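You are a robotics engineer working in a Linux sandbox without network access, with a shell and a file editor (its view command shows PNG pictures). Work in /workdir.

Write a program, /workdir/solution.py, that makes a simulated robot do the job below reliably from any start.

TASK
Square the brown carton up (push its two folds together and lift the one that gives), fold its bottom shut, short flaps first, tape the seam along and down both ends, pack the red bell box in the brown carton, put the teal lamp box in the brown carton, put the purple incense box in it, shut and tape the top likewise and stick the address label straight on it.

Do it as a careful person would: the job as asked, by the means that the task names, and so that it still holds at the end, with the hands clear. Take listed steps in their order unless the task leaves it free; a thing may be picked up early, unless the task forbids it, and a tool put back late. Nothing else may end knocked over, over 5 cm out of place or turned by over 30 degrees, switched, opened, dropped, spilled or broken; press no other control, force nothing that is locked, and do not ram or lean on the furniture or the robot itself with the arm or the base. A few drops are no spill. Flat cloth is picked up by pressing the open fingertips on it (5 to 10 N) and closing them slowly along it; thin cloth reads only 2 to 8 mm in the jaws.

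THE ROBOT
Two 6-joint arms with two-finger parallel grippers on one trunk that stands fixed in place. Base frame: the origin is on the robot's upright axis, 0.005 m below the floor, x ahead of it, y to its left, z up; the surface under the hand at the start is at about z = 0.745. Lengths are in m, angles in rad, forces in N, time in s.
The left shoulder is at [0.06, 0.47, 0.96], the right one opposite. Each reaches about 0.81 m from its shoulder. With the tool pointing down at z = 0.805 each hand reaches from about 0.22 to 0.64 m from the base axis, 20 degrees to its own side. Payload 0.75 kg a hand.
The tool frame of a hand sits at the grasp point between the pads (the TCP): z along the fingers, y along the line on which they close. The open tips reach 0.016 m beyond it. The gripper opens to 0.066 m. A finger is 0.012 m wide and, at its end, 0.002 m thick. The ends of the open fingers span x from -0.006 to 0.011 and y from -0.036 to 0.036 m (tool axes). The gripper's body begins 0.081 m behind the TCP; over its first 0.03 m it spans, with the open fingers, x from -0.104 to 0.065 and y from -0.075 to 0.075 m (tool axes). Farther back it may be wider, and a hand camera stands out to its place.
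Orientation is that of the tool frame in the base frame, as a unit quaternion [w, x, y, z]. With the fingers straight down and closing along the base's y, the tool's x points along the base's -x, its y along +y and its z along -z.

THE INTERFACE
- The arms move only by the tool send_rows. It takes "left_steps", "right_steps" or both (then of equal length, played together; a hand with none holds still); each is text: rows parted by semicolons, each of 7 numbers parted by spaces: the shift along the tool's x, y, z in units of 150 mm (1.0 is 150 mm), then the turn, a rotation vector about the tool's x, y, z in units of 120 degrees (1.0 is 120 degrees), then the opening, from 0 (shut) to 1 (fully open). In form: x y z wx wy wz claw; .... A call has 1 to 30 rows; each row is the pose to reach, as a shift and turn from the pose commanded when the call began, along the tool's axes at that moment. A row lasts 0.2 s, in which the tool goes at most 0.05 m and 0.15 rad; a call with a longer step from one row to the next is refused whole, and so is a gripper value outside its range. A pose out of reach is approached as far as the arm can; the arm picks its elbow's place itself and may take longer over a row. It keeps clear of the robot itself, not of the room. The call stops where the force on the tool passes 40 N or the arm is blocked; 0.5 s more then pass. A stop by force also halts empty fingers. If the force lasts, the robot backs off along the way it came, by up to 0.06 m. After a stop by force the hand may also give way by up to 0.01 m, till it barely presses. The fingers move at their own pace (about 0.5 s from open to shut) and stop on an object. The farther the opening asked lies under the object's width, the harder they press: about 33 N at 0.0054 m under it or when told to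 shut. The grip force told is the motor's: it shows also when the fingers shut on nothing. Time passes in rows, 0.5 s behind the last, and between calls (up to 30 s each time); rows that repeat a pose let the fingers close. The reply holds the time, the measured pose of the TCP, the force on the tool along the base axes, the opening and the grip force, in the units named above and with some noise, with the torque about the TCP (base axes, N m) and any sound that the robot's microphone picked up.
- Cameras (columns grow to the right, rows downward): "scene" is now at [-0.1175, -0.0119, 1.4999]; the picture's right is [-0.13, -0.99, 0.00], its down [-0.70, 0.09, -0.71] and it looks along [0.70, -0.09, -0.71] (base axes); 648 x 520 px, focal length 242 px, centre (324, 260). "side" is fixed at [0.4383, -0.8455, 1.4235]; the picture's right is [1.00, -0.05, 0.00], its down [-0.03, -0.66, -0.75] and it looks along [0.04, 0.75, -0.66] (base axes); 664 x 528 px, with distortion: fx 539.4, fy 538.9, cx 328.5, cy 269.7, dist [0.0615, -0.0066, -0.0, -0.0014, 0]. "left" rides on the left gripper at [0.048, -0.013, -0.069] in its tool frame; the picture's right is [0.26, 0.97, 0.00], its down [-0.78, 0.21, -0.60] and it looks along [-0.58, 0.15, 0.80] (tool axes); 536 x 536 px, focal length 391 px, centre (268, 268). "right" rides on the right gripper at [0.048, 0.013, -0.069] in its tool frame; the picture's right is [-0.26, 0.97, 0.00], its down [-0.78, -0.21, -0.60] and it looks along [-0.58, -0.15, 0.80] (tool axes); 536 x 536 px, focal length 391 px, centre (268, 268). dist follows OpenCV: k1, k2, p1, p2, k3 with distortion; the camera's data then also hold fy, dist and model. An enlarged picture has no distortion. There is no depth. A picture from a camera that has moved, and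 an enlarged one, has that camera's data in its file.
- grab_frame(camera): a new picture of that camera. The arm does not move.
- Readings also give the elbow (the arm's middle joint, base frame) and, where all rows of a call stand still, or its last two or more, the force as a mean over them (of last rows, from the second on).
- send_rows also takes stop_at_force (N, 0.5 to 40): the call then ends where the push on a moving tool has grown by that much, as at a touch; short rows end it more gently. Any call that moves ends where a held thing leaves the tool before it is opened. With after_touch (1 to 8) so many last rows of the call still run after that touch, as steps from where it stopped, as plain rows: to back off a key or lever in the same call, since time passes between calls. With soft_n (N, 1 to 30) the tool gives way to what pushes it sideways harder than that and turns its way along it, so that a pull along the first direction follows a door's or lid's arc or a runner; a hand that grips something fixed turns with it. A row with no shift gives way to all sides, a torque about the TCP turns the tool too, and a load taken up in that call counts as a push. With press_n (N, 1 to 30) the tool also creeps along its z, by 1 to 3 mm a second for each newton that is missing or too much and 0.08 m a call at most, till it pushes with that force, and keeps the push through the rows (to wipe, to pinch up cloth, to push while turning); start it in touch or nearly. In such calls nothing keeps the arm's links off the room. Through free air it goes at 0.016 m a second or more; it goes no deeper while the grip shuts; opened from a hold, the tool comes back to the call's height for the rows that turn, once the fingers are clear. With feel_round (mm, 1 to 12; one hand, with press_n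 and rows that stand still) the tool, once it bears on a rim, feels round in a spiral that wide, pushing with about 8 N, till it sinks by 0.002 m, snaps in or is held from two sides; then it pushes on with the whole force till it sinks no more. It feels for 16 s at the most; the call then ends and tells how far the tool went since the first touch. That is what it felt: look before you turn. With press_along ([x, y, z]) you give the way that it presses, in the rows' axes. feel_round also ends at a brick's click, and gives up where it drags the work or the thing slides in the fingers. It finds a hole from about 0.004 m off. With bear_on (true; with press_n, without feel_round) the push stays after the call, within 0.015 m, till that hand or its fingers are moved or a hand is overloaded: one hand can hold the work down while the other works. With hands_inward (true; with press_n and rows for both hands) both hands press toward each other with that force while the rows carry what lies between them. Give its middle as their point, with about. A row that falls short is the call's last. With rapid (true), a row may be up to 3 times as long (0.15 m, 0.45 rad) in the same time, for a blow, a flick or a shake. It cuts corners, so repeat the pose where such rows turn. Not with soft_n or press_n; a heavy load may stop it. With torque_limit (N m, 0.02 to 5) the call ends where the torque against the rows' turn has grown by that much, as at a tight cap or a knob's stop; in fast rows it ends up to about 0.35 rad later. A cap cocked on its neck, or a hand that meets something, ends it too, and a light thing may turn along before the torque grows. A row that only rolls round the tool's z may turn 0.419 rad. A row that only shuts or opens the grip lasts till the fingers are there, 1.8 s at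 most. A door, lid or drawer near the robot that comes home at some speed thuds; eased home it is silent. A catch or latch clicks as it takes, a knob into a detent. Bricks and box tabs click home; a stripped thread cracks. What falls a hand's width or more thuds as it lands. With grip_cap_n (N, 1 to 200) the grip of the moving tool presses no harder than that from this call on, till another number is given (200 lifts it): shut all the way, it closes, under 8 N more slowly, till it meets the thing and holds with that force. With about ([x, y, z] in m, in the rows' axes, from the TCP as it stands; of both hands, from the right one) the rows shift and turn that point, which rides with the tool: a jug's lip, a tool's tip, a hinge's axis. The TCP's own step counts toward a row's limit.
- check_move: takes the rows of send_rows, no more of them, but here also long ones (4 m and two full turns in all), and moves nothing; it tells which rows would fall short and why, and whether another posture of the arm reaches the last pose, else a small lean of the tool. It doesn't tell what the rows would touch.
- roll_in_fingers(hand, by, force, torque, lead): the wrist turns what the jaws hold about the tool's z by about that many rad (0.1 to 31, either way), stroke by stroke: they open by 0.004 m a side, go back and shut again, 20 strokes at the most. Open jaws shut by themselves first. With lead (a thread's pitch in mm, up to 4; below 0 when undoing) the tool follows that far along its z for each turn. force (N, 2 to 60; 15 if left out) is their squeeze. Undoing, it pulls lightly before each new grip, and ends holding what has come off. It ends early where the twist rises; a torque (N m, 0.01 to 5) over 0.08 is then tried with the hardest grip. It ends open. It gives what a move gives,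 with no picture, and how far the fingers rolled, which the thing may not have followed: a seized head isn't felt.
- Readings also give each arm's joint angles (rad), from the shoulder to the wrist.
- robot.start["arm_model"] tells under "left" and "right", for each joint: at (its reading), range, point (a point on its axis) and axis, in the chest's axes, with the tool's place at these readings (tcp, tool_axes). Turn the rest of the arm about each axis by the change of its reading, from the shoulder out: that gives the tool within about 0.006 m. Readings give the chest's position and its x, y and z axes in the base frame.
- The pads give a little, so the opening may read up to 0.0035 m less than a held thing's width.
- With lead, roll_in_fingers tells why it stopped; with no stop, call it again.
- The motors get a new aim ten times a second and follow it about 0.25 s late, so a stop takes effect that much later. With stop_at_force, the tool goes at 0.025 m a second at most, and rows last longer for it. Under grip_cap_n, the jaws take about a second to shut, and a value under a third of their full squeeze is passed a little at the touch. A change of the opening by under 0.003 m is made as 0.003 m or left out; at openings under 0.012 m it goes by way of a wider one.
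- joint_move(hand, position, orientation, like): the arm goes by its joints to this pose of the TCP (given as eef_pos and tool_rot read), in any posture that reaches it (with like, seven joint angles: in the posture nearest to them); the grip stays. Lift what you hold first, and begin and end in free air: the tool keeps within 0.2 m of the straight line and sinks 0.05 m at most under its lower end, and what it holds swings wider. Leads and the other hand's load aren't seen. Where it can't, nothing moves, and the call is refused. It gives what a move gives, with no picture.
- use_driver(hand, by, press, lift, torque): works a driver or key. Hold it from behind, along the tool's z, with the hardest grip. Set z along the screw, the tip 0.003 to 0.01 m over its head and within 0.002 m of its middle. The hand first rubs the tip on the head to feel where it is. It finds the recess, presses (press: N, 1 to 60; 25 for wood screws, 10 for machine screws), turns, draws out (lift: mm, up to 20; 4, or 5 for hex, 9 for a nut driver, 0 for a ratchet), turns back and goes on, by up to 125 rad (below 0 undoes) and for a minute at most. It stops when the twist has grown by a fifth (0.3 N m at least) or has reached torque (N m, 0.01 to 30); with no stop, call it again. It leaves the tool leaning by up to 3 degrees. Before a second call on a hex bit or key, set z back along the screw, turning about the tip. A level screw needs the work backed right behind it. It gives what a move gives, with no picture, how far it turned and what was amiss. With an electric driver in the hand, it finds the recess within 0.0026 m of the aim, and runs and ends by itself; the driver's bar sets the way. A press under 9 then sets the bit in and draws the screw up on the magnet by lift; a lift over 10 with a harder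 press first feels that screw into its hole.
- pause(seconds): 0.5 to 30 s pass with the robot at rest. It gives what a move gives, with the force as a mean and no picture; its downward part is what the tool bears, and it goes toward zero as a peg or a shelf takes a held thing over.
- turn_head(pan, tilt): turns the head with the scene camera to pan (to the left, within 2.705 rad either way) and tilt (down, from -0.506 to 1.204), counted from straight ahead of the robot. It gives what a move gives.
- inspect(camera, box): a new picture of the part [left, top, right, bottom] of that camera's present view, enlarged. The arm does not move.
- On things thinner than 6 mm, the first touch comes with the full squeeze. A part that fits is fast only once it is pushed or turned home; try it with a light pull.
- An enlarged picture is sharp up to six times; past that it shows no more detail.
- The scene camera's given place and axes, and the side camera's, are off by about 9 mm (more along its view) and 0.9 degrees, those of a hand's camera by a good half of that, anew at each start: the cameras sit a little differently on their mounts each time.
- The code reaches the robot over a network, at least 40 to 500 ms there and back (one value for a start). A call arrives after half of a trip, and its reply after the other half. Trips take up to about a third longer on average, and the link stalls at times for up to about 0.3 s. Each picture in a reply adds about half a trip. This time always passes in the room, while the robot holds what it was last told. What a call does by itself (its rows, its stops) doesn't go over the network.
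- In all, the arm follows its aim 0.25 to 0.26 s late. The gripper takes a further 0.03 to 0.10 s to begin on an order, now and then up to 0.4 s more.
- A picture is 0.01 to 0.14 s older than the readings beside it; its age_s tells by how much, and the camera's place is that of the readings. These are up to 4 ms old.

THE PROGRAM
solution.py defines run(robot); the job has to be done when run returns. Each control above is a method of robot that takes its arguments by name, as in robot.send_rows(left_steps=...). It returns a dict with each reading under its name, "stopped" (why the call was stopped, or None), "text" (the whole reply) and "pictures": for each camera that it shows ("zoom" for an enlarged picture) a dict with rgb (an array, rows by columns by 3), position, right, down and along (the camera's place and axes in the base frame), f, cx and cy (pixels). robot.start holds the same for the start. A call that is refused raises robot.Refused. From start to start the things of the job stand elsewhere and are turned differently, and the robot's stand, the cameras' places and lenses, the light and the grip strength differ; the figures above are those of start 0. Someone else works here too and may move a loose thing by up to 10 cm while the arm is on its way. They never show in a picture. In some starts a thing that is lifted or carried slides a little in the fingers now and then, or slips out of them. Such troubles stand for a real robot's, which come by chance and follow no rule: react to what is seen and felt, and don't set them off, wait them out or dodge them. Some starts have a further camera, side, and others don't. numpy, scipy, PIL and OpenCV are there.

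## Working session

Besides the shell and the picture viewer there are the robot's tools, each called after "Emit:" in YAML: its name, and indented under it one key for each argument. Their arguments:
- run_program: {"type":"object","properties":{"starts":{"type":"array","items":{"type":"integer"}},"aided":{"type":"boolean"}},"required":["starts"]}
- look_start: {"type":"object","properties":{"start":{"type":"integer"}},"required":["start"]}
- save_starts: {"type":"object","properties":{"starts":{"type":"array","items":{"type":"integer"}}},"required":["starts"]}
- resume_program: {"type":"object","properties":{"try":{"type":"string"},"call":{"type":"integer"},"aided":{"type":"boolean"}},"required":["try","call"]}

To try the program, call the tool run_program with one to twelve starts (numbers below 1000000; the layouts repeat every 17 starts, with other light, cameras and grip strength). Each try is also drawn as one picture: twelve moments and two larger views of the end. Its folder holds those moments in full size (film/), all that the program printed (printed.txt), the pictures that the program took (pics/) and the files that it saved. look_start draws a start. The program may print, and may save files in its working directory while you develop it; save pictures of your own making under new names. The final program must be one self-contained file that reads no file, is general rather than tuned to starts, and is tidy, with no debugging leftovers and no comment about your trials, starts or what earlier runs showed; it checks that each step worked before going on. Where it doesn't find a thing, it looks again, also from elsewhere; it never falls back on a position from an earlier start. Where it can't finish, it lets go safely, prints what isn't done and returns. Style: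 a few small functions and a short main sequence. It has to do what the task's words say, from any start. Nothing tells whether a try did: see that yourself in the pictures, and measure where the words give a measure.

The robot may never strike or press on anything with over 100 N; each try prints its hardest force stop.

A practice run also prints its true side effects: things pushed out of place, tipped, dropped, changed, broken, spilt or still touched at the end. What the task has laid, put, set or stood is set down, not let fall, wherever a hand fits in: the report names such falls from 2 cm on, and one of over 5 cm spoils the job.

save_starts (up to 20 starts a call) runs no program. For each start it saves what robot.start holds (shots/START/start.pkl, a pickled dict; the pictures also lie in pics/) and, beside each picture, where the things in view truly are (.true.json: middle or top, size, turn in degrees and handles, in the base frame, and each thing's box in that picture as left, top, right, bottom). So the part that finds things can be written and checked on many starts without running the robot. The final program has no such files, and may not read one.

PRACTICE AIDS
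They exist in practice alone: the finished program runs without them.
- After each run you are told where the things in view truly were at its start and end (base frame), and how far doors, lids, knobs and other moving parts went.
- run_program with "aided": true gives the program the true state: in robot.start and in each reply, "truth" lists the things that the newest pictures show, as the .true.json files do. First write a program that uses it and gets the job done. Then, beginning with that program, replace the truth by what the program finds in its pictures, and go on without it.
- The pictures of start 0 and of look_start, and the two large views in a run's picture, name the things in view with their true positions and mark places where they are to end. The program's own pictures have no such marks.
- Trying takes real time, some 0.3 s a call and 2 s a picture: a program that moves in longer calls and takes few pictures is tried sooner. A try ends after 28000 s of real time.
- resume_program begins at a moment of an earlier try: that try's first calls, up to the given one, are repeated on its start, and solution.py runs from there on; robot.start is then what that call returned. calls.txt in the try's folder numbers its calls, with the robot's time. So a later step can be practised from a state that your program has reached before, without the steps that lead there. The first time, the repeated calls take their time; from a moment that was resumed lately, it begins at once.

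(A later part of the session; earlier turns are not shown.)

Emit:
run_program:
  starts: [102,103,104,105,106,107,108,109,110,111,112,113]

```text
start 102: the program ran to its end; ended at 1643 s after 530 calls; force stops 0; side effects: none; picture: runs/115_start102/film.png
truly, at the start (base frame, m): brown carton middle [0.411, -0.132, 0.739], turned -82.0 degrees; red bell box middle [0.431, 0.189, 0.786], turned -82.0 degrees; brown carton inside top [0.367, -0.138, 0.825], turned -82.0 degrees; teal lamp box middle [0.445, 0.09, 0.779], turned -82.0 degrees; purple incense box middle [0.522, 0.151, 0.767], turned -82.0 degrees; address label middle [0.3, 0.12, 0.824], turned -82.0 degrees; label feeder middle [0.325, 0.124, 0.786], turned -82.0 degrees; brown carton left bottom flap middle [0.317, -0.11, 0.746], turned to 0.0 degrees (shut 90.0, open 0.0); brown carton front bottom flap middle [0.318, -0.145, 0.739], turned to 0.0 degrees (shut 90.0, open 0.0); order board middle [0.394, 0.133, 0.743], turned -82.0 degrees; brown carton left wall middle [0.406, -0.097, 0.746], turned to 2.0 degrees (shut 90.0, open 0.0); brown carton back bottom flap middle [0.342, -0.313, 0.748], turned to 0.0 degrees (shut 90.0, open 0.0); brown carton back wall middle [0.435, -0.3, 0.748], turned to 178.0 degrees (shut 90.0, open 0.0); brown carton right bottom flap middle [0.351, -0.348, 0.742], turned to -0.0 degrees (shut 90.0, open 0.0); brown carton left top flap middle [0.495, -0.085, 0.746], turned to 0.0 degrees (shut 90.0, open 0.0); brown carton front top flap middle [0.504, -0.119, 0.739], turned to 0.0 degrees (shut 90.0, open 0.0)
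truly, at the end (base frame, m): brown carton middle [0.453, -0.126, 0.789], turned -66.0 degrees; red bell box middle [0.406, -0.089, 0.781], turned -64.0 degrees; brown carton inside top [0.374, -0.161, 0.745], turned -66.0 degrees; teal lamp box middle [0.429, -0.145, 0.77], turned -156.0 degrees; purple incense box middle [0.331, -0.148, 0.762], turned -65.0 degrees; address label middle [0.331, -0.171, 0.842], turned -155.0 degrees; brown carton right top flap middle [0.406, -0.235, 0.835], turned to 91.3 degrees (shut 90.0, open 0.0); brown carton right wall middle [0.424, -0.274, 0.789], turned to 88.6 degrees (shut 90.0, open 0.0); brown carton back top flap middle [0.335, -0.183, 0.84], turned to 90.2 degrees (shut 90.0, open 0.0); brown carton front top flap middle [0.413, -0.143, 0.84], turned to 90.2 degrees (shut 90.0, open 0.0); red tape gun middle [0.467, -0.557, 0.778], turned 8.0 degrees; tape gun board middle [0.49, -0.55, 0.743], turned -82.0 degrees; brown carton right bottom flap middle [0.406, -0.235, 0.742], turned to 89.7 degrees (shut 90.0, open 0.0)
truly, parts that move: brown carton left bottom flap turns from 90 (shut) to 0 (open) degrees: 0 at the start, -0.1 to 106.3 on the way, 89.7 at the end; brown carton front bottom flap turns from 90 (shut) to 0 (open) degrees: 0 at the start, -1.6 to 90.3 on the way, 90 at the end; brown carton left wall turns from 90 (shut) to 0 (open) degrees: 2 at the start, 2 to 135 on the way, 88.6 at the end; brown carton back bottom flap turns from 90 (shut) to 0 (open) degrees: 0 at the start, -3.1 to 90.3 on the way, 90 at the end; brown carton back wall turns from 90 (shut) to 0 (open) degrees: 178 at the start, 45 to 178 on the way, 91.4 at the end; brown carton right bottom flap turns from 90 (shut) to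 0 (open) degrees: -0 at the start, -0 to 151.6 on the way, 89.7 at the end; brown carton left top flap turns from 90 (shut) to 0 (open) degrees: 0 at the start, 0 to 100.5 on the way, 90 at the end; brown carton front top flap turns from 90 (shut) to 0 (open) degrees: 0 at the start, -1.1 to 90.3 on the way, 90.2 at the end
The carton is packed, taped and labelled.

start 103: the program ran to its end; ended at 1657 s after 538 calls; force stops 0; side effects: none; picture: runs/115_start103/film.png
truly, at the start (base frame, m): brown carton middle [0.409, -0.199, 0.751], turned -95.0 degrees; red bell box middle [0.514, 0.131, 0.799], turned -94.0 degrees; brown carton inside top [0.364, -0.195, 0.838], turned -95.0 degrees; teal lamp box middle [0.507, 0.031, 0.791], turned -94.0 degrees; purple incense box middle [0.596, 0.075, 0.779], turned -94.0 degrees; address label middle [0.371, 0.091, 0.837], turned -94.0 degrees; label feeder middle [0.397, 0.089, 0.799], turned -94.0 degrees; order board middle [0.466, 0.084, 0.755], turned -94.0 degrees; brown carton left bottom flap middle [0.322, -0.156, 0.758], turned to 0.0 degrees (shut 90.0, open 0.0); brown carton front bottom flap middle [0.315, -0.191, 0.751], turned to 0.0 degrees (shut 90.0, open 0.0); brown carton left wall middle [0.411, -0.164, 0.758], turned to 2.0 degrees (shut 90.0, open 0.0); brown carton back bottom flap middle [0.301, -0.361, 0.761], turned to 0.0 degrees (shut 90.0, open 0.0); brown carton back wall middle [0.395, -0.368, 0.761], turned to 178.0 degrees (shut 90.0, open 0.0); brown carton right bottom flap middle [0.303, -0.396, 0.754], turned to -0.0 degrees (shut 90.0, open 0.0); brown carton left top flap middle [0.501, -0.171, 0.758], turned to 0.0 degrees (shut 90.0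, open 0.0); brown carton right wall middle [0.392, -0.403, 0.754], turned to 2.0 degrees (shut 90.0, open 0.0)
truly, at the end (base frame, m): brown carton middle [0.465, -0.169, 0.802], turned -70.0 degrees; red bell box middle [0.422, -0.13, 0.794], turned -69.0 degrees; brown carton inside top [0.384, -0.199, 0.757], turned -70.0 degrees; teal lamp box middle [0.439, -0.19, 0.783], turned -159.0 degrees; purple incense box middle [0.343, -0.183, 0.774], turned -71.0 degrees; address label middle [0.341, -0.207, 0.854], turned -159.0 degrees; brown carton right top flap middle [0.41, -0.275, 0.849], turned to 89.9 degrees (shut 90.0, open 0.0); brown carton right wall middle [0.426, -0.315, 0.802], turned to 88.5 degrees (shut 90.0, open 0.0); brown carton back top flap middle [0.344, -0.218, 0.852], turned to 90.2 degrees (shut 90.0, open 0.0); brown carton front top flap middle [0.425, -0.184, 0.852], turned to 90.2 degrees (shut 90.0, open 0.0); brown carton back wall middle [0.304, -0.233, 0.802], turned to 91.5 degrees (shut 90.0, open 0.0); brown carton left top flap middle [0.358, -0.127, 0.849], turned to 89.9 degrees (shut 90.0, open 0.0); brown carton right bottom flap middle [0.41, -0.275, 0.755], turned to 89.7 degrees (shut 90.0, open 0.0); red tape gun middle [0.407, -0.612, 0.79], turned 3.0 degrees
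truly, parts that move: brown carton left bottom flap turns from 90 (shut) to 0 (open) degrees: 0 at the start, 0 to 107.3 on the way, 89.7 at the end; brown carton front bottom flap turns from 90 (shut) to 0 (open) degrees: 0 at the start, -1.6 to 90.3 on the way, 90 at the end; brown carton left wall turns from 90 (shut) to 0 (open) degrees: 2 at the start, 2 to 135 on the way, 88.5 at the end; brown carton back bottom flap turns from 90 (shut) to 0 (open) degrees: 0 at the start, -2.9 to 90.3 on the way, 90 at the end; brown carton back wall turns from 90 (shut) to 0 (open) degrees: 178 at the start, 45 to 178 on the way, 91.5 at the end; brown carton right bottom flap turns from 90 (shut) to 0 (open) degrees: -0 at the start, -0 to 150.3 on the way, 89.7 at the end; brown carton left top flap turns from 90 (shut) to 0 (open) degrees: 0 at the start, 0 to 100.5 on the way, 89.9 at the end; brown carton right wall turns from 90 (shut) to 0 (open) degrees: 2 at the start, 2 to 135 on the way, 88.5 at the end
The carton is packed, taped and labelled.

start 104: the program ran to its end; ended at 1678 s after 535 calls; force stops 0; side effects: none; picture: runs/115_start104/film.png
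truly, at the start (base frame, m): brown carton middle [0.491, -0.129, 0.747], turned -85.0 degrees; red bell box middle [0.504, 0.203, 0.795], turned -81.0 degrees; brown carton inside top [0.447, -0.132, 0.834], turned -85.0 degrees; teal lamp box middle [0.521, 0.104, 0.787], turned -81.0 degrees; purple incense box middle [0.596, 0.167, 0.775], turned -81.0 degrees; address label middle [0.374, 0.131, 0.832], turned -81.0 degrees; label feeder middle [0.4, 0.135, 0.795], turned -81.0 degrees; order board middle [0.468, 0.146, 0.751], turned -81.0 degrees; brown carton left bottom flap middle [0.398, -0.101, 0.754], turned to 0.0 degrees (shut 90.0, open 0.0); brown carton front bottom flap middle [0.397, -0.136, 0.747], turned to 0.0 degrees (shut 90.0, open 0.0); brown carton left wall middle [0.488, -0.094, 0.754], turned to 2.0 degrees (shut 90.0, open 0.0); brown carton back bottom flap middle [0.411, -0.306, 0.757], turned to 0.0 degrees (shut 90.0, open 0.0); brown carton right bottom flap middle [0.418, -0.34, 0.75], turned to -0.0 degrees (shut 90.0, open 0.0); brown carton back wall middle [0.505, -0.298, 0.757], turned to 178.0 degrees (shut 90.0, open 0.0); brown carton left top flap middle [0.578, -0.087, 0.754], turned to 0.0 degrees (shut 90.0, open 0.0); brown carton front top flap middle [0.584, -0.121, 0.747], turned to 0.0 degrees (shut 90.0, open 0.0)
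truly, at the end (base frame, m): brown carton middle [0.51, -0.123, 0.798], turned -70.0 degrees; red bell box middle [0.468, -0.087, 0.79], turned -71.0 degrees; brown carton inside top [0.429, -0.153, 0.753], turned -70.0 degrees; teal lamp box middle [0.487, -0.143, 0.779], turned -159.0 degrees; purple incense box middle [0.388, -0.14, 0.77], turned -69.0 degrees; address label middle [0.385, -0.158, 0.85], turned -158.0 degrees; brown carton right top flap middle [0.455, -0.23, 0.843], turned to 92.0 degrees (shut 90.0, open 0.0); brown carton right wall middle [0.471, -0.27, 0.798], turned to 88.0 degrees (shut 90.0, open 0.0); brown carton back top flap middle [0.39, -0.173, 0.848], turned to 90.2 degrees (shut 90.0, open 0.0); brown carton front top flap middle [0.47, -0.138, 0.848], turned to 90.2 degrees (shut 90.0, open 0.0); red tape gun middle [0.552, -0.544, 0.786], turned 9.0 degrees; brown carton back wall middle [0.349, -0.188, 0.798], turned to 92.0 degrees (shut 90.0, open 0.0); brown carton right bottom flap middle [0.455, -0.23, 0.751], turned to 89.7 degrees (shut 90.0, open 0.0); brown carton left top flap middle [0.404, -0.081, 0.844], turned to 89.9 degrees (shut 90.0, open 0.0); tape gun board middle [0.58, -0.535, 0.751], turned -81.0 degrees; label feeder middle [0.4, 0.135, 0.795], turned -81.0 degrees
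truly, parts that move: brown carton left bottom flap turns from 90 (shut) to 0 (open) degrees: 0 at the start, 0 to 105.1 on the way, 89.7 at the end; brown carton front bottom flap turns from 90 (shut) to 0 (open) degrees: 0 at the start, -0.9 to 90.3 on the way, 90 at the end; brown carton left wall turns from 90 (shut) to 0 (open) degrees: 2 at the start, 2 to 135 on the way, 88 at the end; brown carton back bottom flap turns from 90 (shut) to 0 (open) degrees: 0 at the start, -0.7 to 90.3 on the way, 90 at the end; brown carton right bottom flap turns from 90 (shut) to 0 (open) degrees: -0 at the start, -0 to 150.9 on the way, 89.7 at the end; brown carton back wall turns from 90 (shut) to 0 (open) degrees: 178 at the start, 45 to 178 on the way, 92 at the end; brown carton left top flap turns from 90 (shut) to 0 (open) degrees: 0 at the start, 0 to 100.5 on the way, 89.9 at the end; brown carton front top flap turns from 90 (shut) to 0 (open) degrees: 0 at the start, -1.4 to 90.3 on the way, 90.2 at the end
The carton is packed, taped and labelled.

start 105: the program ran to its end; ended at 1696 s after 535 calls; force stops 0; side effects: none; picture: runs/115_start105/film.png
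truly, at the start (base frame, m): brown carton middle [0.44, -0.085, 0.736], turned -83.0 degrees; red bell box middle [0.528, 0.228, 0.783], turned -94.0 degrees; brown carton inside top [0.395, -0.09, 0.822], turned -83.0 degrees; teal lamp box middle [0.521, 0.128, 0.776], turned -94.0 degrees; purple incense box middle [0.609, 0.172, 0.764], turned -94.0 degrees; address label middle [0.384, 0.188, 0.821], turned -94.0 degrees; brown carton left bottom flap middle [0.346, -0.061, 0.743], turned to 0.0 degrees (shut 90.0, open 0.0); brown carton front bottom flap middle [0.346, -0.096, 0.736], turned to 0.0 degrees (shut 90.0, open 0.0); brown carton left wall middle [0.435, -0.05, 0.743], turned to 2.0 degrees (shut 90.0, open 0.0); brown carton back bottom flap middle [0.368, -0.265, 0.746], turned to 0.0 degrees (shut 90.0, open 0.0); brown carton back wall middle [0.461, -0.253, 0.746], turned to 178.0 degrees (shut 90.0, open 0.0); brown carton left top flap middle [0.524, -0.038, 0.743], turned to 0.0 degrees (shut 90.0, open 0.0); brown carton front top flap middle [0.533, -0.073, 0.736], turned to 0.0 degrees (shut 90.0, open 0.0); brown carton back top flap middle [0.554, -0.241, 0.746], turned to 0.0 degrees (shut 90.0, open 0.0); label feeder middle [0.41, 0.186, 0.783], turned -94.0 degrees
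truly, at the end (base frame, m): brown carton middle [0.471, -0.1, 0.786], turned -69.0 degrees; red bell box middle [0.424, -0.06, 0.779], turned -68.0 degrees; brown carton inside top [0.39, -0.132, 0.742], turned -69.0 degrees; teal lamp box middle [0.447, -0.117, 0.767], turned -159.0 degrees; purple incense box middle [0.348, -0.116, 0.759], turned -70.0 degrees; address label middle [0.344, -0.139, 0.839], turned -158.0 degrees; brown carton right top flap middle [0.418, -0.209, 0.832], turned to 91.6 degrees (shut 90.0, open 0.0); brown carton right wall middle [0.435, -0.248, 0.786], turned to 87.8 degrees (shut 90.0, open 0.0); red tape gun middle [0.439, -0.508, 0.775], turned 5.0 degrees; brown carton back top flap middle [0.351, -0.153, 0.837], turned to 90.2 degrees (shut 90.0, open 0.0); brown carton front top flap middle [0.43, -0.116, 0.837], turned to 90.2 degrees (shut 90.0, open 0.0); label feeder middle [0.411, 0.186, 0.783], turned -94.0 degrees; tape gun board middle [0.468, -0.501, 0.74], turned -86.0 degrees
truly, parts that move: brown carton left bottom flap turns from 90 (shut) to 0 (open) degrees: 0 at the start, 0 to 108.3 on the way, 89.7 at the end; brown carton front bottom flap turns from 90 (shut) to 0 (open) degrees: 0 at the start, -1.2 to 90.3 on the way, 90 at the end; brown carton left wall turns from 90 (shut) to 0 (open) degrees: 2 at the start, 2 to 135 on the way, 87.8 at the end; brown carton back bottom flap turns from 90 (shut) to 0 (open) degrees: 0 at the start, -0.8 to 90.3 on the way, 90 at the end; brown carton back wall turns from 90 (shut) to 0 (open) degrees: 178 at the start, 45 to 178 on the way, 92.2 at the end; brown carton left top flap turns from 90 (shut) to 0 (open) degrees: 0 at the start, 0 to 100.5 on the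 way, 89.9 at the end; brown carton front top flap turns from 90 (shut) to 0 (open) degrees: 0 at the start, -0.8 to 90.3 on the way, 90.2 at the end; brown carton back top flap turns from 90 (shut) to 0 (open) degrees: 0 at the start, -0.5 to 90.3 on the way, 90.2 at the end
The carton is packed, taped and labelled.

start 106: the program ran to its end; ended at 1575 s after 515 calls; force stops 0; side effects: none; picture: runs/115_start106/film.png
truly, at the start (base frame, m): brown carton middle [0.423, -0.133, 0.749], turned -80.0 degrees; red bell box middle [0.485, 0.208, 0.797], turned -87.0 degrees; brown carton inside top [0.379, -0.14, 0.836], turned -80.0 degrees; teal lamp box middle [0.49, 0.108, 0.789], turned -87.0 degrees; purple incense box middle [0.572, 0.163, 0.777], turned -87.0 degrees; address label middle [0.348, 0.15, 0.835], turned -87.0 degrees; brown carton left bottom flap middle [0.329, -0.113, 0.756], turned to 0.0 degrees (shut 90.0, open 0.0); brown carton front bottom flap middle [0.331, -0.149, 0.749], turned to 0.0 degrees (shut 90.0, open 0.0); brown carton left wall middle [0.417, -0.098, 0.756], turned to 2.0 degrees (shut 90.0, open 0.0); brown carton back bottom flap middle [0.36, -0.316, 0.759], turned to 0.0 degrees (shut 90.0, open 0.0); brown carton back wall middle [0.452, -0.3, 0.759], turned to 178.0 degrees (shut 90.0, open 0.0); brown carton left top flap middle [0.506, -0.083, 0.756], turned to 0.0 degrees (shut 90.0, open 0.0); brown carton front top flap middle [0.516, -0.117, 0.749], turned to 0.0 degrees (shut 90.0, open 0.0); brown carton back top flap middle [0.545, -0.284, 0.759], turned to 0.0 degrees (shut 90.0, open 0.0); label feeder middle [0.374, 0.152, 0.797], turned -87.0 degrees
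truly, at the end (base frame, m): brown carton middle [0.454, -0.115, 0.8], turned -73.0 degrees; red bell box middle [0.413, -0.075, 0.792], turned -72.0 degrees; brown carton inside top [0.371, -0.14, 0.755], turned -73.0 degrees; teal lamp box middle [0.43, -0.133, 0.781], turned -162.0 degrees; purple incense box middle [0.331, -0.124, 0.772], turned -73.0 degrees; address label middle [0.328, -0.144, 0.852], turned -163.0 degrees; brown carton right top flap middle [0.394, -0.218, 0.847], turned to 89.9 degrees (shut 90.0, open 0.0); brown carton right wall middle [0.407, -0.259, 0.8], turned to 88.2 degrees (shut 90.0, open 0.0); brown carton front top flap middle [0.413, -0.127, 0.85], turned to 90.2 degrees (shut 90.0, open 0.0); brown carton back top flap middle [0.331, -0.158, 0.85], turned to 90.2 degrees (shut 90.0, open 0.0); red tape gun middle [0.533, -0.59, 0.788], turned 24.0 degrees; label feeder middle [0.374, 0.152, 0.797], turned -87.0 degrees
truly, parts that move: brown carton left bottom flap turns from 90 (shut) to 0 (open) degrees: 0 at the start, 0 to 108.5 on the way, 89.7 at the end; brown carton front bottom flap turns from 90 (shut) to 0 (open) degrees: 0 at the start, -1.2 to 90.3 on the way, 90 at the end; brown carton left wall turns from 90 (shut) to 0 (open) degrees: 2 at the start, 2 to 135 on the way, 88.2 at the end; brown carton back bottom flap turns from 90 (shut) to 0 (open) degrees: 0 at the start, -2.3 to 90.3 on the way, 90 at the end; brown carton back wall turns from 90 (shut) to 0 (open) degrees: 178 at the start, 45 to 178 on the way, 91.8 at the end; brown carton left top flap turns from 90 (shut) to 0 (open) degrees: 0 at the start, 0 to 100.5 on the way, 89.9 at the end; brown carton front top flap turns from 90 (shut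) to 0 (open) degrees: 0 at the start, -0.9 to 90.3 on the way, 90.2 at the end; brown carton back top flap turns from 90 (shut) to 0 (open) degrees: 0 at the start, -0.2 to 90.3 on the way, 90.2 at the end
The carton is packed, taped and labelled.

start 107: the program ran to its end; ended at 1602 s after 524 calls; force stops 0; side effects: none; picture: runs/115_start107/film.png
truly, at the start (base frame, m): brown carton middle [0.407, -0.077, 0.746], turned -79.0 degrees; red bell box middle [0.443, 0.223, 0.793], turned -86.0 degrees; brown carton inside top [0.363, -0.086, 0.832], turned -79.0 degrees; teal lamp box middle [0.449, 0.123, 0.786], turned -86.0 degrees; purple incense box middle [0.531, 0.178, 0.774], turned -86.0 degrees; address label middle [0.306, 0.164, 0.831], turned -86.0 degrees; label feeder middle [0.332, 0.166, 0.793], turned -86.0 degrees; order board middle [0.401, 0.17, 0.75], turned -86.0 degrees; brown carton left bottom flap middle [0.312, -0.059, 0.753], turned to 0.0 degrees (shut 90.0, open 0.0); brown carton front bottom flap middle [0.315, -0.095, 0.746], turned to 0.0 degrees (shut 90.0, open 0.0); brown carton left wall middle [0.4, -0.043, 0.753], turned to 2.0 degrees (shut 90.0, open 0.0); brown carton left top flap middle [0.489, -0.026, 0.753], turned to 0.0 degrees (shut 90.0, open 0.0); brown carton back bottom flap middle [0.346, -0.262, 0.756], turned to 0.0 degrees (shut 90.0, open 0.0); brown carton front top flap middle [0.499, -0.06, 0.746], turned to 0.0 degrees (shut 90.0, open 0.0); brown carton back wall middle [0.438, -0.244, 0.756], turned to 178.0 degrees (shut 90.0, open 0.0); brown carton right bottom flap middle [0.356, -0.295, 0.749], turned to -0.0 degrees (shut 90.0, open 0.0)
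truly, at the end (base frame, m): brown carton middle [0.461, -0.095, 0.796], turned -69.0 degrees; red bell box middle [0.416, -0.054, 0.789], turned -70.0 degrees; brown carton inside top [0.38, -0.125, 0.752], turned -69.0 degrees; teal lamp box middle [0.438, -0.113, 0.777], turned -159.0 degrees; purple incense box middle [0.338, -0.11, 0.769], turned -70.0 degrees; address label middle [0.334, -0.132, 0.849], turned -158.0 degrees; brown carton right top flap middle [0.408, -0.201, 0.842], turned to 91.8 degrees (shut 90.0, open 0.0); brown carton right wall middle [0.424, -0.241, 0.796], turned to 88.6 degrees (shut 90.0, open 0.0); red tape gun middle [0.529, -0.528, 0.785], turned 18.0 degrees; brown carton back top flap middle [0.34, -0.145, 0.847], turned to 90.2 degrees (shut 90.0, open 0.0); brown carton front top flap middle [0.421, -0.11, 0.847], turned to 90.2 degrees (shut 90.0, open 0.0); tape gun board middle [0.56, -0.513, 0.75], turned -72.0 degrees; label feeder middle [0.333, 0.165, 0.793], turned -86.0 degrees
truly, parts that move: brown carton left bottom flap turns from 90 (shut) to 0 (open) degrees: 0 at the start, 0 to 109.1 on the way, 89.7 at the end; brown carton front bottom flap turns from 90 (shut) to 0 (open) degrees: 0 at the start, -0.9 to 90.3 on the way, 90 at the end; brown carton left wall turns from 90 (shut) to 0 (open) degrees: 2 at the start, 2 to 135 on the way, 88.6 at the end; brown carton left top flap turns from 90 (shut) to 0 (open) degrees: 0 at the start, 0 to 100.5 on the way, 89.9 at the end; brown carton back bottom flap turns from 90 (shut) to 0 (open) degrees: 0 at the start, -0.5 to 90.3 on the way, 90 at the end; brown carton front top flap turns from 90 (shut) to 0 (open) degrees: 0 at the start, -0.8 to 90.3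 on the way, 90.2 at the end; brown carton back wall turns from 90 (shut) to 0 (open) degrees: 178 at the start, 45 to 178 on the way, 91.4 at the end; brown carton right bottom flap turns from 90 (shut) to 0 (open) degrees: -0 at the start, -0 to 151.9 on the way, 89.7 at the end
The carton is packed, taped and labelled.

start 108: the program ran to its end; ended at 994 s after 304 calls; force stops 0; side effects: none; picture: runs/115_start108/film.png
truly, at the start (base frame, m): brown carton middle [0.436, -0.104, 0.736], turned -94.0 degrees; red bell box middle [0.556, 0.175, 0.783], turned -97.0 degrees; brown carton inside top [0.392, -0.101, 0.822], turned -94.0 degrees; teal lamp box middle [0.545, 0.075, 0.776], turned -97.0 degrees; purple incense box middle [0.635, 0.115, 0.764], turned -97.0 degrees; address label middle [0.411, 0.141, 0.821], turned -97.0 degrees; brown carton left bottom flap middle [0.349, -0.063, 0.743], turned to 0.0 degrees (shut 90.0, open 0.0); brown carton front bottom flap middle [0.343, -0.098, 0.736], turned to 0.0 degrees (shut 90.0, open 0.0); brown carton left wall middle [0.439, -0.069, 0.743], turned to 2.0 degrees (shut 90.0, open 0.0); label feeder middle [0.437, 0.138, 0.783], turned -97.0 degrees; brown carton back bottom flap middle [0.331, -0.267, 0.745], turned to 0.0 degrees (shut 90.0, open 0.0); brown carton back wall middle [0.425, -0.274, 0.745], turned to 178.0 degrees (shut 90.0, open 0.0); brown carton left top flap middle [0.528, -0.076, 0.743], turned to 0.0 degrees (shut 90.0, open 0.0); brown carton front top flap middle [0.53, -0.111, 0.736], turned to 0.0 degrees (shut 90.0, open 0.0); order board middle [0.506, 0.13, 0.74], turned -97.0 degrees; brown carton back top flap middle [0.518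, -0.28, 0.745], turned to 0.0 degrees (shut 90.0, open 0.0)
truly, at the end (base frame, m): brown carton middle [0.319, -0.179, 0.87], turned -72.0 degrees; red bell box middle [0.556, 0.175, 0.783], turned -97.0 degrees; brown carton inside top [0.401, -0.151, 0.915], turned -72.0 degrees; teal lamp box middle [0.544, 0.076, 0.776], turned -97.0 degrees; purple incense box middle [0.635, 0.116, 0.764], turned -97.0 degrees; address label middle [0.411, 0.142, 0.821], turned -97.0 degrees; brown carton right bottom flap middle [0.427, -0.228, 0.916], turned to 91.3 degrees (shut 90.0, open 0.0); brown carton right wall middle [0.44, -0.269, 0.87], turned to 88.6 degrees (shut 90.0, open 0.0); brown carton front bottom flap middle [0.36, -0.165, 0.921], turned to 90.2 degrees (shut 90.0, open 0.0); brown carton back bottom flap middle [0.444, -0.141, 0.921], turned to 90.2 degrees (shut 90.0, open 0.0); brown carton back wall middle [0.485, -0.128, 0.87], turned to 91.4 degrees (shut 90.0, open 0.0); brown carton left bottom flap middle [0.376, -0.079, 0.917], turned to 90.0 degrees (shut 90.0, open 0.0); tape gun board middle [0.537, -0.522, 0.74], turned -93.0 degrees
truly, parts that move: brown carton left bottom flap turns from 90 (shut) to 0 (open) degrees: 0 at the start, 0 to 105.8 on the way, 90 at the end; brown carton front bottom flap turns from 90 (shut) to 0 (open) degrees: 0 at the start, -3.4 to 90.3 on the way, 90.2 at the end; brown carton left wall turns from 90 (shut) to 0 (open) degrees: 2 at the start, 2 to 135 on the way, 88.6 at the end; brown carton back bottom flap turns from 90 (shut) to 0 (open) degrees: 0 at the start, -3.5 to 90.3 on the way, 90.2 at the end; brown carton back wall turns from 90 (shut) to 0 (open) degrees: 178 at the start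, 45 to 178 on the way, 91.4 at the end; brown carton left top flap turns from 90 (shut) to 0 (open) degrees: 0 at the start, 0 to 0 on the way, 0 at the end; brown carton front top flap turns from 90 (shut) to 0 (open) degrees: 0 at the start, -0.2 to 1.6 on the way, 0.9 at the end; brown carton back top flap turns from 90 (shut) to 0 (open) degrees: 0 at the start, -0.4 to 1.5 on the way, -0.4 at the end
Stopped: the tape gun is not to be seen. Not done: shut and tape its bottom, turn it over, pack the three boxes, shut and tape its top, stick the label on.

start 109: the program ran to its end; ended at 1686 s after 548 calls; force stops 0; side effects: none; picture: runs/115_start109/film.png
truly, at the start (base frame, m): brown carton middle [0.455, -0.113, 0.748], turned -80.0 degrees; red bell box middle [0.517, 0.196, 0.796], turned -81.0 degrees; brown carton inside top [0.411, -0.122, 0.835], turned -80.0 degrees; teal lamp box middle [0.533, 0.098, 0.788], turned -81.0 degrees; purple incense box middle [0.609, 0.161, 0.776], turned -81.0 degrees; address label middle [0.387, 0.125, 0.833], turned -81.0 degrees; brown carton left bottom flap middle [0.36, -0.095, 0.755], turned to 0.0 degrees (shut 90.0, open 0.0); brown carton front bottom flap middle [0.362, -0.131, 0.748], turned to 0.0 degrees (shut 90.0, open 0.0); brown carton left wall middle [0.448, -0.079, 0.755], turned to 2.0 degrees (shut 90.0, open 0.0); brown carton back bottom flap middle [0.393, -0.298, 0.758], turned to 0.0 degrees (shut 90.0, open 0.0); label feeder middle [0.413, 0.129, 0.796], turned -81.0 degrees; brown carton back wall middle [0.486, -0.281, 0.758], turned to 178.0 degrees (shut 90.0, open 0.0); brown carton left top flap middle [0.537, -0.063, 0.755], turned to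 0.0 degrees (shut 90.0, open 0.0); brown carton front top flap middle [0.547, -0.096, 0.748], turned to 0.0 degrees (shut 90.0, open 0.0)
truly, at the end (base frame, m): brown carton middle [0.519, -0.131, 0.799], turned -70.0 degrees; red bell box middle [0.475, -0.089, 0.791], turned -70.0 degrees; brown carton inside top [0.438, -0.161, 0.754], turned -70.0 degrees; teal lamp box middle [0.495, -0.148, 0.78], turned -160.0 degrees; purple incense box middle [0.395, -0.144, 0.771], turned -70.0 degrees; address label middle [0.393, -0.169, 0.851], turned -160.0 degrees; brown carton right top flap middle [0.464, -0.237, 0.845], turned to 89.9 degrees (shut 90.0, open 0.0); brown carton right wall middle [0.48, -0.277, 0.799], turned to 88.6 degrees (shut 90.0, open 0.0); brown carton back top flap middle [0.398, -0.18, 0.849], turned to 90.2 degrees (shut 90.0, open 0.0); brown carton front top flap middle [0.478, -0.146, 0.849], turned to 90.2 degrees (shut 90.0, open 0.0); brown carton back wall middle [0.357, -0.195, 0.799], turned to 91.4 degrees (shut 90.0, open 0.0); red tape gun middle [0.567, -0.551, 0.787], turned 8.0 degrees; brown carton left top flap middle [0.412, -0.089, 0.845], turned to 89.9 degrees (shut 90.0, open 0.0); label feeder middle [0.413, 0.129, 0.796], turned -81.0 degrees
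truly, parts that move: brown carton left bottom flap turns from 90 (shut) to 0 (open) degrees: 0 at the start, 0 to 106.6 on the way, 89.7 at the end; brown carton front bottom flap turns from 90 (shut) to 0 (open) degrees: 0 at the start, -0.6 to 90.3 on the way, 90 at the end; brown carton left wall turns from 90 (shut) to 0 (open) degrees: 2 at the start, 2 to 135 on the way, 88.6 at the end; brown carton back bottom flap turns from 90 (shut) to 0 (open) degrees: 0 at the start, -0.5 to 90.3 on the way, 90 at the end; brown carton back wall turns from 90 (shut) to 0 (open) degrees: 178 at the start, 45 to 178 on the way, 91.4 at the end; brown carton left top flap turns from 90 (shut) to 0 (open) degrees: 0 at the start, -0.5 to 100.5 on the way, 89.9 at the end; brown carton front top flap turns from 90 (shut) to 0 (open) degrees: 0 at the start, -0.8 to 90.3 on the way, 90.2 at the end; brown carton back top flap turns from 90 (shut) to 0 (open) degrees: 0 at the start, 0 to 90.3 on the way, 90.2 at the end
The carton is packed, taped and labelled.

start 110: the program ran to its end; ended at 1618 s after 525 calls; force stops 0; side effects: none; picture: runs/115_start110/film.png
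truly, at the start (base frame, m): brown carton middle [0.443, -0.138, 0.732], turned -86.0 degrees; red bell box middle [0.488, 0.18, 0.78], turned -86.0 degrees; brown carton inside top [0.399, -0.141, 0.819], turned -86.0 degrees; teal lamp box middle [0.494, 0.08, 0.772], turned -86.0 degrees; purple incense box middle [0.576, 0.136, 0.76], turned -86.0 degrees; address label middle [0.351, 0.121, 0.817], turned -86.0 degrees; label feeder middle [0.377, 0.123, 0.78], turned -86.0 degrees; order board middle [0.446, 0.127, 0.736], turned -86.0 degrees; brown carton left bottom flap middle [0.351, -0.109, 0.739], turned to 0.0 degrees (shut 90.0, open 0.0); brown carton front bottom flap middle [0.35, -0.144, 0.732], turned to 0.0 degrees (shut 90.0, open 0.0); brown carton back bottom flap middle [0.361, -0.314, 0.742], turned to 0.0 degrees (shut 90.0, open 0.0); brown carton left wall middle [0.441, -0.103, 0.739], turned to 2.0 degrees (shut 90.0, open 0.0); brown carton right bottom flap middle [0.367, -0.349, 0.735], turned to -0.0 degrees (shut 90.0, open 0.0); brown carton back wall middle [0.454, -0.308, 0.742], turned to 178.0 degrees (shut 90.0, open 0.0); brown carton right wall middle [0.457, -0.343, 0.735], turned to 2.0 degrees (shut 90.0, open 0.0); brown carton left top flap middle [0.531, -0.098, 0.739], turned to 0.0 degrees (shut 90.0, open 0.0)
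truly, at the end (base frame, m): brown carton middle [0.483, -0.136, 0.782], turned -69.0 degrees; red bell box middle [0.439, -0.099, 0.775], turned -68.0 degrees; brown carton inside top [0.402, -0.167, 0.738], turned -69.0 degrees; teal lamp box middle [0.459, -0.154, 0.764], turned -158.0 degrees; purple incense box middle [0.36, -0.154, 0.755], turned -68.0 degrees; address label middle [0.358, -0.178, 0.835], turned -158.0 degrees; brown carton right top flap middle [0.43, -0.244, 0.828], turned to 92.2 degrees (shut 90.0, open 0.0); brown carton right wall middle [0.447, -0.284, 0.782], turned to 87.8 degrees (shut 90.0, open 0.0); brown carton back top flap middle [0.363, -0.189, 0.833], turned to 90.2 degrees (shut 90.0, open 0.0); brown carton front top flap middle [0.443, -0.151, 0.833], turned to 90.2 degrees (shut 90.0, open 0.0); red tape gun middle [0.461, -0.568, 0.771], turned 5.0 degrees; brown carton back wall middle [0.323, -0.204, 0.782], turned to 92.2 degrees (shut 90.0, open 0.0); brown carton right bottom flap middle [0.43, -0.244, 0.736], turned to 89.7 degrees (shut 90.0, open 0.0); brown carton left top flap middle [0.376, -0.096, 0.829], turned to 90.0 degrees (shut 90.0, open 0.0)
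truly, parts that move: brown carton left bottom flap turns from 90 (shut) to 0 (open) degrees: 0 at the start, 0 to 104.2 on the way, 89.7 at the end; brown carton front bottom flap turns from 90 (shut) to 0 (open) degrees: 0 at the start, -0.7 to 90.3 on the way, 90 at the end; brown carton back bottom flap turns from 90 (shut) to 0 (open) degrees: 0 at the start, -1.3 to 90.3 on the way, 90 at the end; brown carton left wall turns from 90 (shut) to 0 (open) degrees: 2 at the start, 2 to 135 on the way, 87.8 at the end; brown carton right bottom flap turns from 90 (shut) to 0 (open) degrees: -0 at the start, -0 to 149.5 on the way, 89.7 at the end; brown carton back wall turns from 90 (shut) to 0 (open) degrees: 178 at the start, 45 to 178 on the way, 92.2 at the end; brown carton right wall turns from 90 (shut) to 0 (open) degrees: 2 at the start, 2 to 135 on the way, 87.8 at the end; brown carton left top flap turns from 90 (shut) to 0 (open) degrees: 0 at the start, 0 to 100.4 on the way, 90 at the end
The carton is packed, taped and labelled.

start 111: the program ran to its end; ended at 1639 s after 531 calls; force stops 0; side effects: none; picture: runs/115_start111/film.png
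truly, at the start (base frame, m): brown carton middle [0.419, -0.1, 0.735], turned -97.0 degrees; red bell box middle [0.601, 0.188, 0.783], turned -102.0 degrees; brown carton inside top [0.375, -0.094, 0.822], turned -97.0 degrees; teal lamp box middle [0.58, 0.09, 0.775], turned -102.0 degrees; purple incense box middle [0.674, 0.121, 0.763], turned -102.0 degrees; address label middle [0.454, 0.169, 0.82], turned -102.0 degrees; brown carton left bottom flap middle [0.334, -0.053, 0.742], turned to 0.0 degrees (shut 90.0, open 0.0); brown carton front bottom flap middle [0.326, -0.088, 0.735], turned to 0.0 degrees (shut 90.0, open 0.0); brown carton left wall middle [0.424, -0.065, 0.742], turned to 2.0 degrees (shut 90.0, open 0.0); brown carton back bottom flap middle [0.304, -0.256, 0.745], turned to 0.0 degrees (shut 90.0, open 0.0); label feeder middle [0.479, 0.163, 0.783], turned -102.0 degrees; brown carton back wall middle [0.397, -0.268, 0.745], turned to 178.0 degrees (shut 90.0, open 0.0); brown carton left top flap middle [0.513, -0.076, 0.742], turned to 0.0 degrees (shut 90.0, open 0.0); brown carton front top flap middle [0.512, -0.112, 0.735], turned to 0.0 degrees (shut 90.0, open 0.0); brown carton right bottom flap middle [0.304, -0.291, 0.738], turned to -0.0 degrees (shut 90.0, open 0.0); brown carton right wall middle [0.393, -0.303, 0.738], turned to 2.0 degrees (shut 90.0, open 0.0)
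truly, at the end (base frame, m): brown carton middle [0.5, -0.086, 0.786], turned -70.0 degrees; red bell box middle [0.456, -0.046, 0.778], turned -158.0 degrees; brown carton inside top [0.418, -0.116, 0.741], turned -70.0 degrees; teal lamp box middle [0.475, -0.102, 0.767], turned -160.0 degrees; purple incense box middle [0.377, -0.102, 0.758], turned -70.0 degrees; address label middle [0.375, -0.124, 0.838], turned -159.0 degrees; brown carton right top flap middle [0.445, -0.193, 0.832], turned to 90.1 degrees (shut 90.0, open 0.0); brown carton right wall middle [0.461, -0.233, 0.786], turned to 87.9 degrees (shut 90.0, open 0.0); brown carton back top flap middle [0.38, -0.137, 0.836], turned to 90.2 degrees (shut 90.0, open 0.0); brown carton front top flap middle [0.459, -0.101, 0.836], turned to 90.2 degrees (shut 90.0, open 0.0); red tape gun middle [0.36, -0.562, 0.774], turned 1.0 degrees; label feeder middle [0.479, 0.163, 0.783], turned -102.0 degrees
truly, parts that move: brown carton left bottom flap turns from 90 (shut) to 0 (open) degrees: 0 at the start, 0 to 107.3 on the way, 89.7 at the end; brown carton front bottom flap turns from 90 (shut) to 0 (open) degrees: 0 at the start, -0.6 to 90.3 on the way, 90 at the end; brown carton left wall turns from 90 (shut) to 0 (open) degrees: 2 at the start, 2 to 135 on the way, 87.9 at the end; brown carton back bottom flap turns from 90 (shut) to 0 (open) degrees: 0 at the start, -0.9 to 90.3 on the way, 90 at the end; brown carton back wall turns from 90 (shut) to 0 (open) degrees: 178 at the start, 45 to 178 on the way, 92.1 at the end; brown carton left top flap turns from 90 (shut) to 0 (open) degrees: 0 at the start, -0.1 to 100.5 on the way, 90 at the end; brown carton front top flap turns from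 90 (shut) to 0 (open) degrees: 0 at the start, -0.6 to 90.3 on the way, 90.2 at the end; brown carton right bottom flap turns from 90 (shut) to 0 (open) degrees: -0 at the start, -0 to 149.6 on the way, 89.7 at the end
The carton is packed, taped and labelled.

start 112: the program ran to its end; ended at 2239 s after 661 calls; force stops 0; side effects: none; picture: runs/115_start112/film.png
truly, at the start (base frame, m): brown carton middle [0.444, -0.098, 0.752], turned -69.0 degrees; red bell box middle [0.53, 0.232, 0.799], turned -88.0 degrees; brown carton inside top [0.402, -0.115, 0.838], turned -69.0 degrees; teal lamp box middle [0.533, 0.133, 0.792], turned -88.0 degrees; purple incense box middle [0.617, 0.185, 0.78], turned -88.0 degrees; address label middle [0.392, 0.179, 0.837], turned -88.0 degrees; label feeder middle [0.418, 0.179, 0.799], turned -88.0 degrees; brown carton left bottom flap middle [0.347, -0.098, 0.759], turned to 0.0 degrees (shut 90.0, open 0.0); brown carton front bottom flap middle [0.356, -0.132, 0.752], turned to 0.0 degrees (shut 90.0, open 0.0); brown carton left wall middle [0.431, -0.066, 0.759], turned to 2.0 degrees (shut 90.0, open 0.0); order board middle [0.487, 0.181, 0.756], turned -88.0 degrees; brown carton back bottom flap middle [0.418, -0.291, 0.761], turned to 0.0 degrees (shut 90.0, open 0.0); brown carton left top flap middle [0.515, -0.033, 0.759], turned to 0.0 degrees (shut 90.0, open 0.0); brown carton back wall middle [0.505, -0.257, 0.761], turned to 178.0 degrees (shut 90.0, open 0.0); brown carton front top flap middle [0.531, -0.065, 0.752], turned to 0.0 degrees (shut 90.0, open 0.0); brown carton right bottom flap middle [0.434, -0.322, 0.755], turned to -0.0 degrees (shut 90.0, open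 0.0)
truly, at the end (base frame, m): brown carton middle [0.503, -0.079, 0.802], turned -66.0 degrees; red bell box middle [0.457, -0.045, 0.794], turned -64.0 degrees; brown carton inside top [0.424, -0.115, 0.758], turned -66.0 degrees; teal lamp box middle [0.48, -0.099, 0.783], turned -65.0 degrees; purple incense box middle [0.383, -0.105, 0.775], turned -65.0 degrees; address label middle [0.383, -0.129, 0.855], turned -154.0 degrees; brown carton right top flap middle [0.456, -0.19, 0.848], turned to 91.8 degrees (shut 90.0, open 0.0); red tape gun middle [0.492, -0.5, 0.791], turned 13.0 degrees; brown carton right wall middle [0.475, -0.228, 0.802], turned to 87.9 degrees (shut 90.0, open 0.0); brown carton back top flap middle [0.386, -0.138, 0.853], turned to 90.2 degrees (shut 90.0, open 0.0); tape gun board middle [0.515, -0.491, 0.756], turned -78.0 degrees; label feeder middle [0.418, 0.181, 0.799], turned -88.0 degrees; brown carton front top flap middle [0.463, -0.097, 0.853], turned to 90.2 degrees (shut 90.0, open 0.0); brown carton back wall middle [0.347, -0.156, 0.802], turned to 92.1 degrees (shut 90.0, open 0.0); brown carton right bottom flap middle [0.456, -0.19, 0.755], turned to 89.7 degrees (shut 90.0, open 0.0)
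truly, parts that move: brown carton left bottom flap turns from 90 (shut) to 0 (open) degrees: 0 at the start, 0 to 106.3 on the way, 89.7 at the end; brown carton front bottom flap turns from 90 (shut) to 0 (open) degrees: 0 at the start, -1.1 to 90.3 on the way, 90 at the end; brown carton left wall turns from 90 (shut) to 0 (open) degrees: 2 at the start, 2 to 135 on the way, 87.9 at the end; brown carton back bottom flap turns from 90 (shut) to 0 (open) degrees: 0 at the start, -2.3 to 90.3 on the way, 90 at the end; brown carton left top flap turns from 90 (shut) to 0 (open) degrees: 0 at the start, -0.1 to 100.5 on the way, 90 at the end; brown carton back wall turns from 90 (shut) to 0 (open) degrees: 178 at the start, 45 to 178 on the way, 92.1 at the end; brown carton front top flap turns from 90 (shut) to 0 (open) degrees: 0 at the start, -0.7 to 90.3 on the way, 90.2 at the end; brown carton right bottom flap turns from 90 (shut) to 0 (open) degrees: -0 at the start, -0 to 149.5 on the way, 89.7 at the end
The carton is packed, taped and labelled.

start 113: the program ran to its end; ended at 866 s after 233 calls; force stops 0; side effects: none; picture: runs/115_start113/film.png
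truly, at the start (base frame, m): brown carton middle [0.415, -0.123, 0.736], turned -114.0 degrees; red bell box middle [0.55, 0.154, 0.784], turned -104.0 degrees; brown carton inside top [0.374, -0.105, 0.823], turned -114.0 degrees; teal lamp box middle [0.526, 0.057, 0.776], turned -104.0 degrees; purple incense box middle [0.62, 0.085, 0.764], turned -104.0 degrees; address label middle [0.402, 0.139, 0.821], turned -104.0 degrees; red tape gun middle [0.335, -0.532, 0.775], turned -13.0 degrees; label feeder middle [0.427, 0.133, 0.784], turned -104.0 degrees; tape gun board middle [0.351, -0.54, 0.74], turned -103.0 degrees; brown carton right top flap middle [0.414, -0.347, 0.739], turned to -0.0 degrees (shut 90.0, open 0.0); brown carton back top flap middle [0.432, -0.316, 0.746], turned to 0.0 degrees (shut 90.0, open 0.0); brown carton back wall middle [0.346, -0.278, 0.746], turned to 178.0 degrees (shut 90.0, open 0.0); order board middle [0.494, 0.116, 0.74], turned -104.0 degrees; brown carton left bottom flap middle [0.346, -0.054, 0.743], turned to 0.0 degrees (shut 90.0, open 0.0); brown carton front bottom flap middle [0.329, -0.085, 0.736], turned to 0.0 degrees (shut 90.0, open 0.0); brown carton back bottom flap middle [0.26, -0.24, 0.746], turned to 0.0 degrees (shut 90.0, open 0.0)
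truly, at the end (base frame, m): brown carton middle [0.283, -0.159, 0.871], turned -68.0 degrees; red bell box middle [0.55, 0.154, 0.784], turned -104.0 degrees; brown carton inside top [0.363, -0.126, 0.915], turned -68.0 degrees; teal lamp box middle [0.526, 0.057, 0.776], turned -104.0 degrees; purple incense box middle [0.62, 0.085, 0.764], turned -104.0 degrees; address label middle [0.402, 0.139, 0.821], turned -104.0 degrees; brown carton right bottom flap middle [0.395, -0.201, 0.918], turned to 88.9 degrees (shut 90.0, open 0.0); brown carton back bottom flap middle [0.413, -0.11, 0.947], turned to 53.4 degrees (shut 90.0, open 0.0); brown carton front bottom flap middle [0.315, -0.146, 0.947], turned to 52.9 degrees (shut 90.0, open 0.0); lantern plinth middle [0.795, -0.35, 1.419], turned -104.0 degrees; lantern parts board middle [0.825, -0.358, 1.355], turned -104.0 degrees; brown carton back wall middle [0.446, -0.097, 0.871], turned to 91.4 degrees (shut 90.0, open 0.0); brown carton left bottom flap middle [0.334, -0.056, 0.919], turned to 88.5 degrees (shut 90.0, open 0.0)
truly, parts that move: brown carton right top flap turns from 90 (shut) to 0 (open) degrees: -0 at the start, -0 to -0 on the way, -0 at the end; brown carton back top flap turns from 90 (shut) to 0 (open) degrees: 0 at the start, 0 to 2.2 on the way, 0.5 at the end; brown carton back wall turns from 90 (shut) to 0 (open) degrees: 178 at the start, 45 to 178 on the way, 91.4 at the end; brown carton left bottom flap turns from 90 (shut) to 0 (open) degrees: 0 at the start, 0 to 104.7 on the way, 88.5 at the end; brown carton front bottom flap turns from 90 (shut) to 0 (open) degrees: 0 at the start, -1 to 90.3 on the way, 52.9 at the end; brown carton back bottom flap turns from 90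 (shut) to 0 (open) degrees: 0 at the start, -2.9 to 90.3 on the way, 53.4 at the end; brown carton front top flap turns from 90 (shut) to 0 (open) degrees: 0 at the start, -0.6 to 1.2 on the way, 0.6 at the end; brown carton left wall turns from 90 (shut) to 0 (open) degrees: 2 at the start, 2 to 135 on the way, 88.6 at the end
Stopped: a hand was stopped on its way. Not done: shut and tape its bottom, turn it over, pack the three boxes, shut and tape its top, stick the label on.
```

View /workdir/runs/115_start108/film.png

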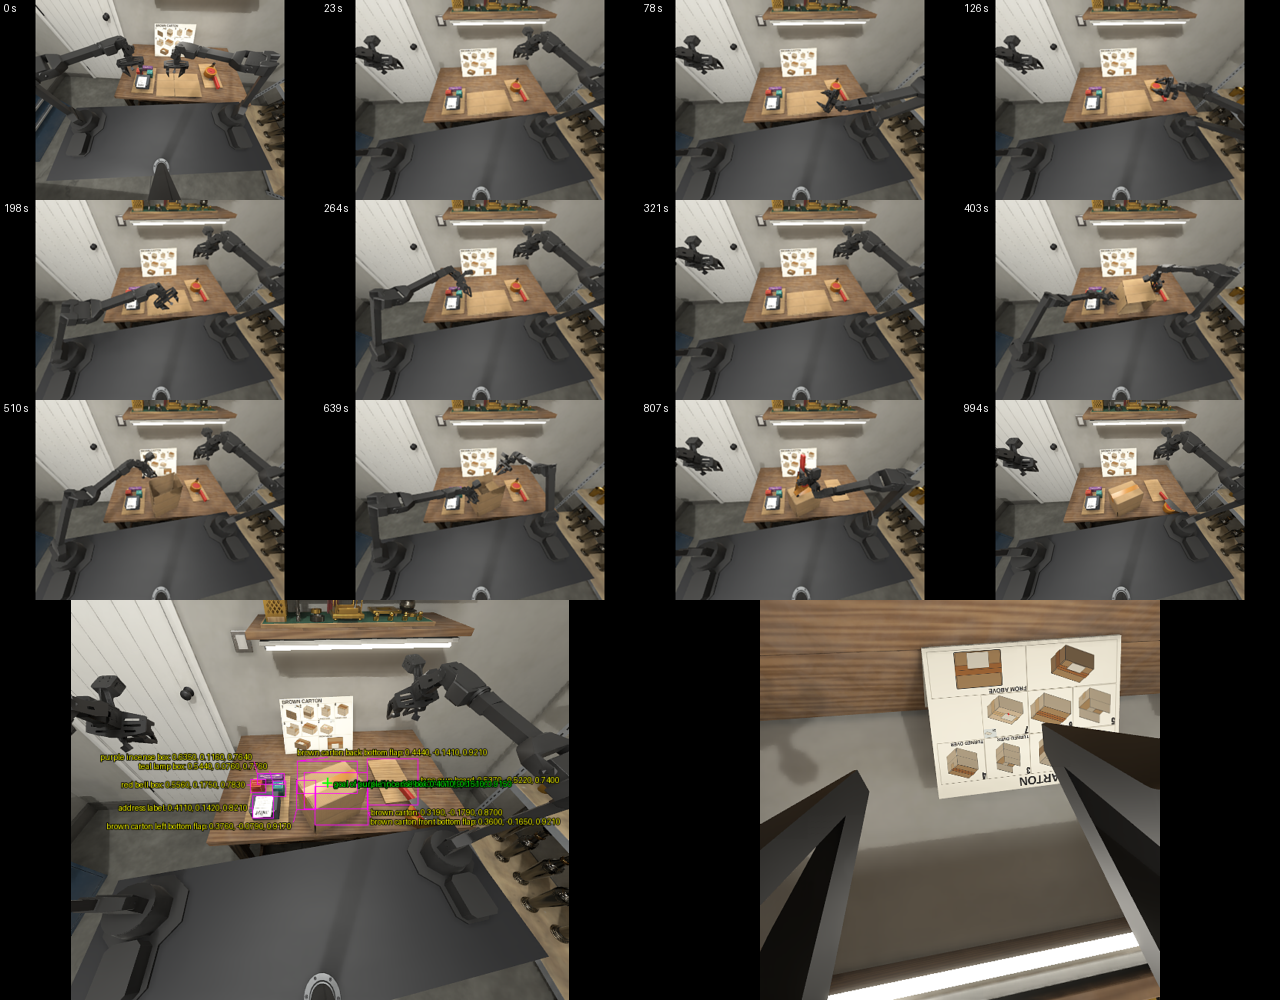

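```bash
cd /workdir; ls runs/115_start108 runs/115_start108/pics | head -100; tail -40 runs/115_start108/calls.txt | cut -c1-220
```

```text
runs/115_start108:
calls.txt
film
film.png
pics
printed.txt
solution.py

runs/115_start108/pics:
000_left.json
000_left.png
000_right.json
000_right.png
000_scene.json
000_scene.png
000_side.json
000_side.png
004_scene.json
004_scene.png
005_left.json
005_left.png
006_right.json
006_right.png
017_zoom.json
017_zoom.png
018_zoom.json
018_zoom.png
020_zoom.json
020_zoom.png
021_zoom.json
021_zoom.png
025_right.json
025_right.png
029_right.json
029_right.png
034_right.json
034_right.png
038_right.json
038_right.png
044_right.json
044_right.png
048_right.json
048_right.png
052_right.json
052_right.png
057_right.json
057_right.png
062_right.json
062_right.png
068_left.json
068_left.png
072_left.json
072_left.png
076_left.json
076_left.png
081_left.json
081_left.png
086_left.json
086_left.png
091_left.json
091_left.png
095_left.json
095_left.png
099_left.json
099_left.png
102_left.json
102_left.png
109_zoom.json
109_zoom.png
110_zoom.json
110_zoom.png
111_zoom.json
111_zoom.png
112_zoom.json
112_zoom.png
113_zoom.json
113_zoom.png
122_zoom.json
122_zoom.png
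130_zoom.json
130_zoom.png
149_zoom.json
149_zoom.png
150_zoom.json
150_zoom.png
165_zoom.json
165_zoom.png
186_zoom.json
186_zoom.png
211_zoom.json
211_zoom.png
234_zoom.json
234_zoom.png
240_zoom.json
240_zoom.png
246_zoom.json
246_zoom.png
264_zoom.json
264_zoom.png
265_zoom.json
265 889.9 s send_rows
266 890.8 s joint_move
267 896.5 s send_rows
268 897.6 s send_rows
269 900.1 s send_rows
270 900.3 s inspect
271 902.2 s inspect
272 904.1 s inspect
273 913.3 s send_rows
274 916.8 s send_rows
275 917.7 s joint_move
276 917.9 s grab_frame
277 924.7 s send_rows
278 928.2 s send_rows
279 929.1 s joint_move
280 933.2 s send_rows
281 934.1 s joint_move
282 938.4 s send_rows
283 939.5 s send_rows
284 943.2 s send_rows
285 945.1 s send_rows
286 947.6 s send_rows
287 947.8 s inspect
288 949.7 s inspect
289 951.6 s inspect
290 960.6 s send_rows
291 964.1 s send_rows
292 965.0 s joint_move
293 965.2 s grab_frame
294 972.2 s send_rows
295 975.7 s send_rows
296 976.6 s joint_move
297 979.2 s send_rows
298 981.3 s send_rows
299 983.2 s send_rows
300 984.1 s joint_move
301 985.2 s send_rows
302 987.3 s send_rows
303 993.2 s send_rows
304 994.1 s joint_move
```

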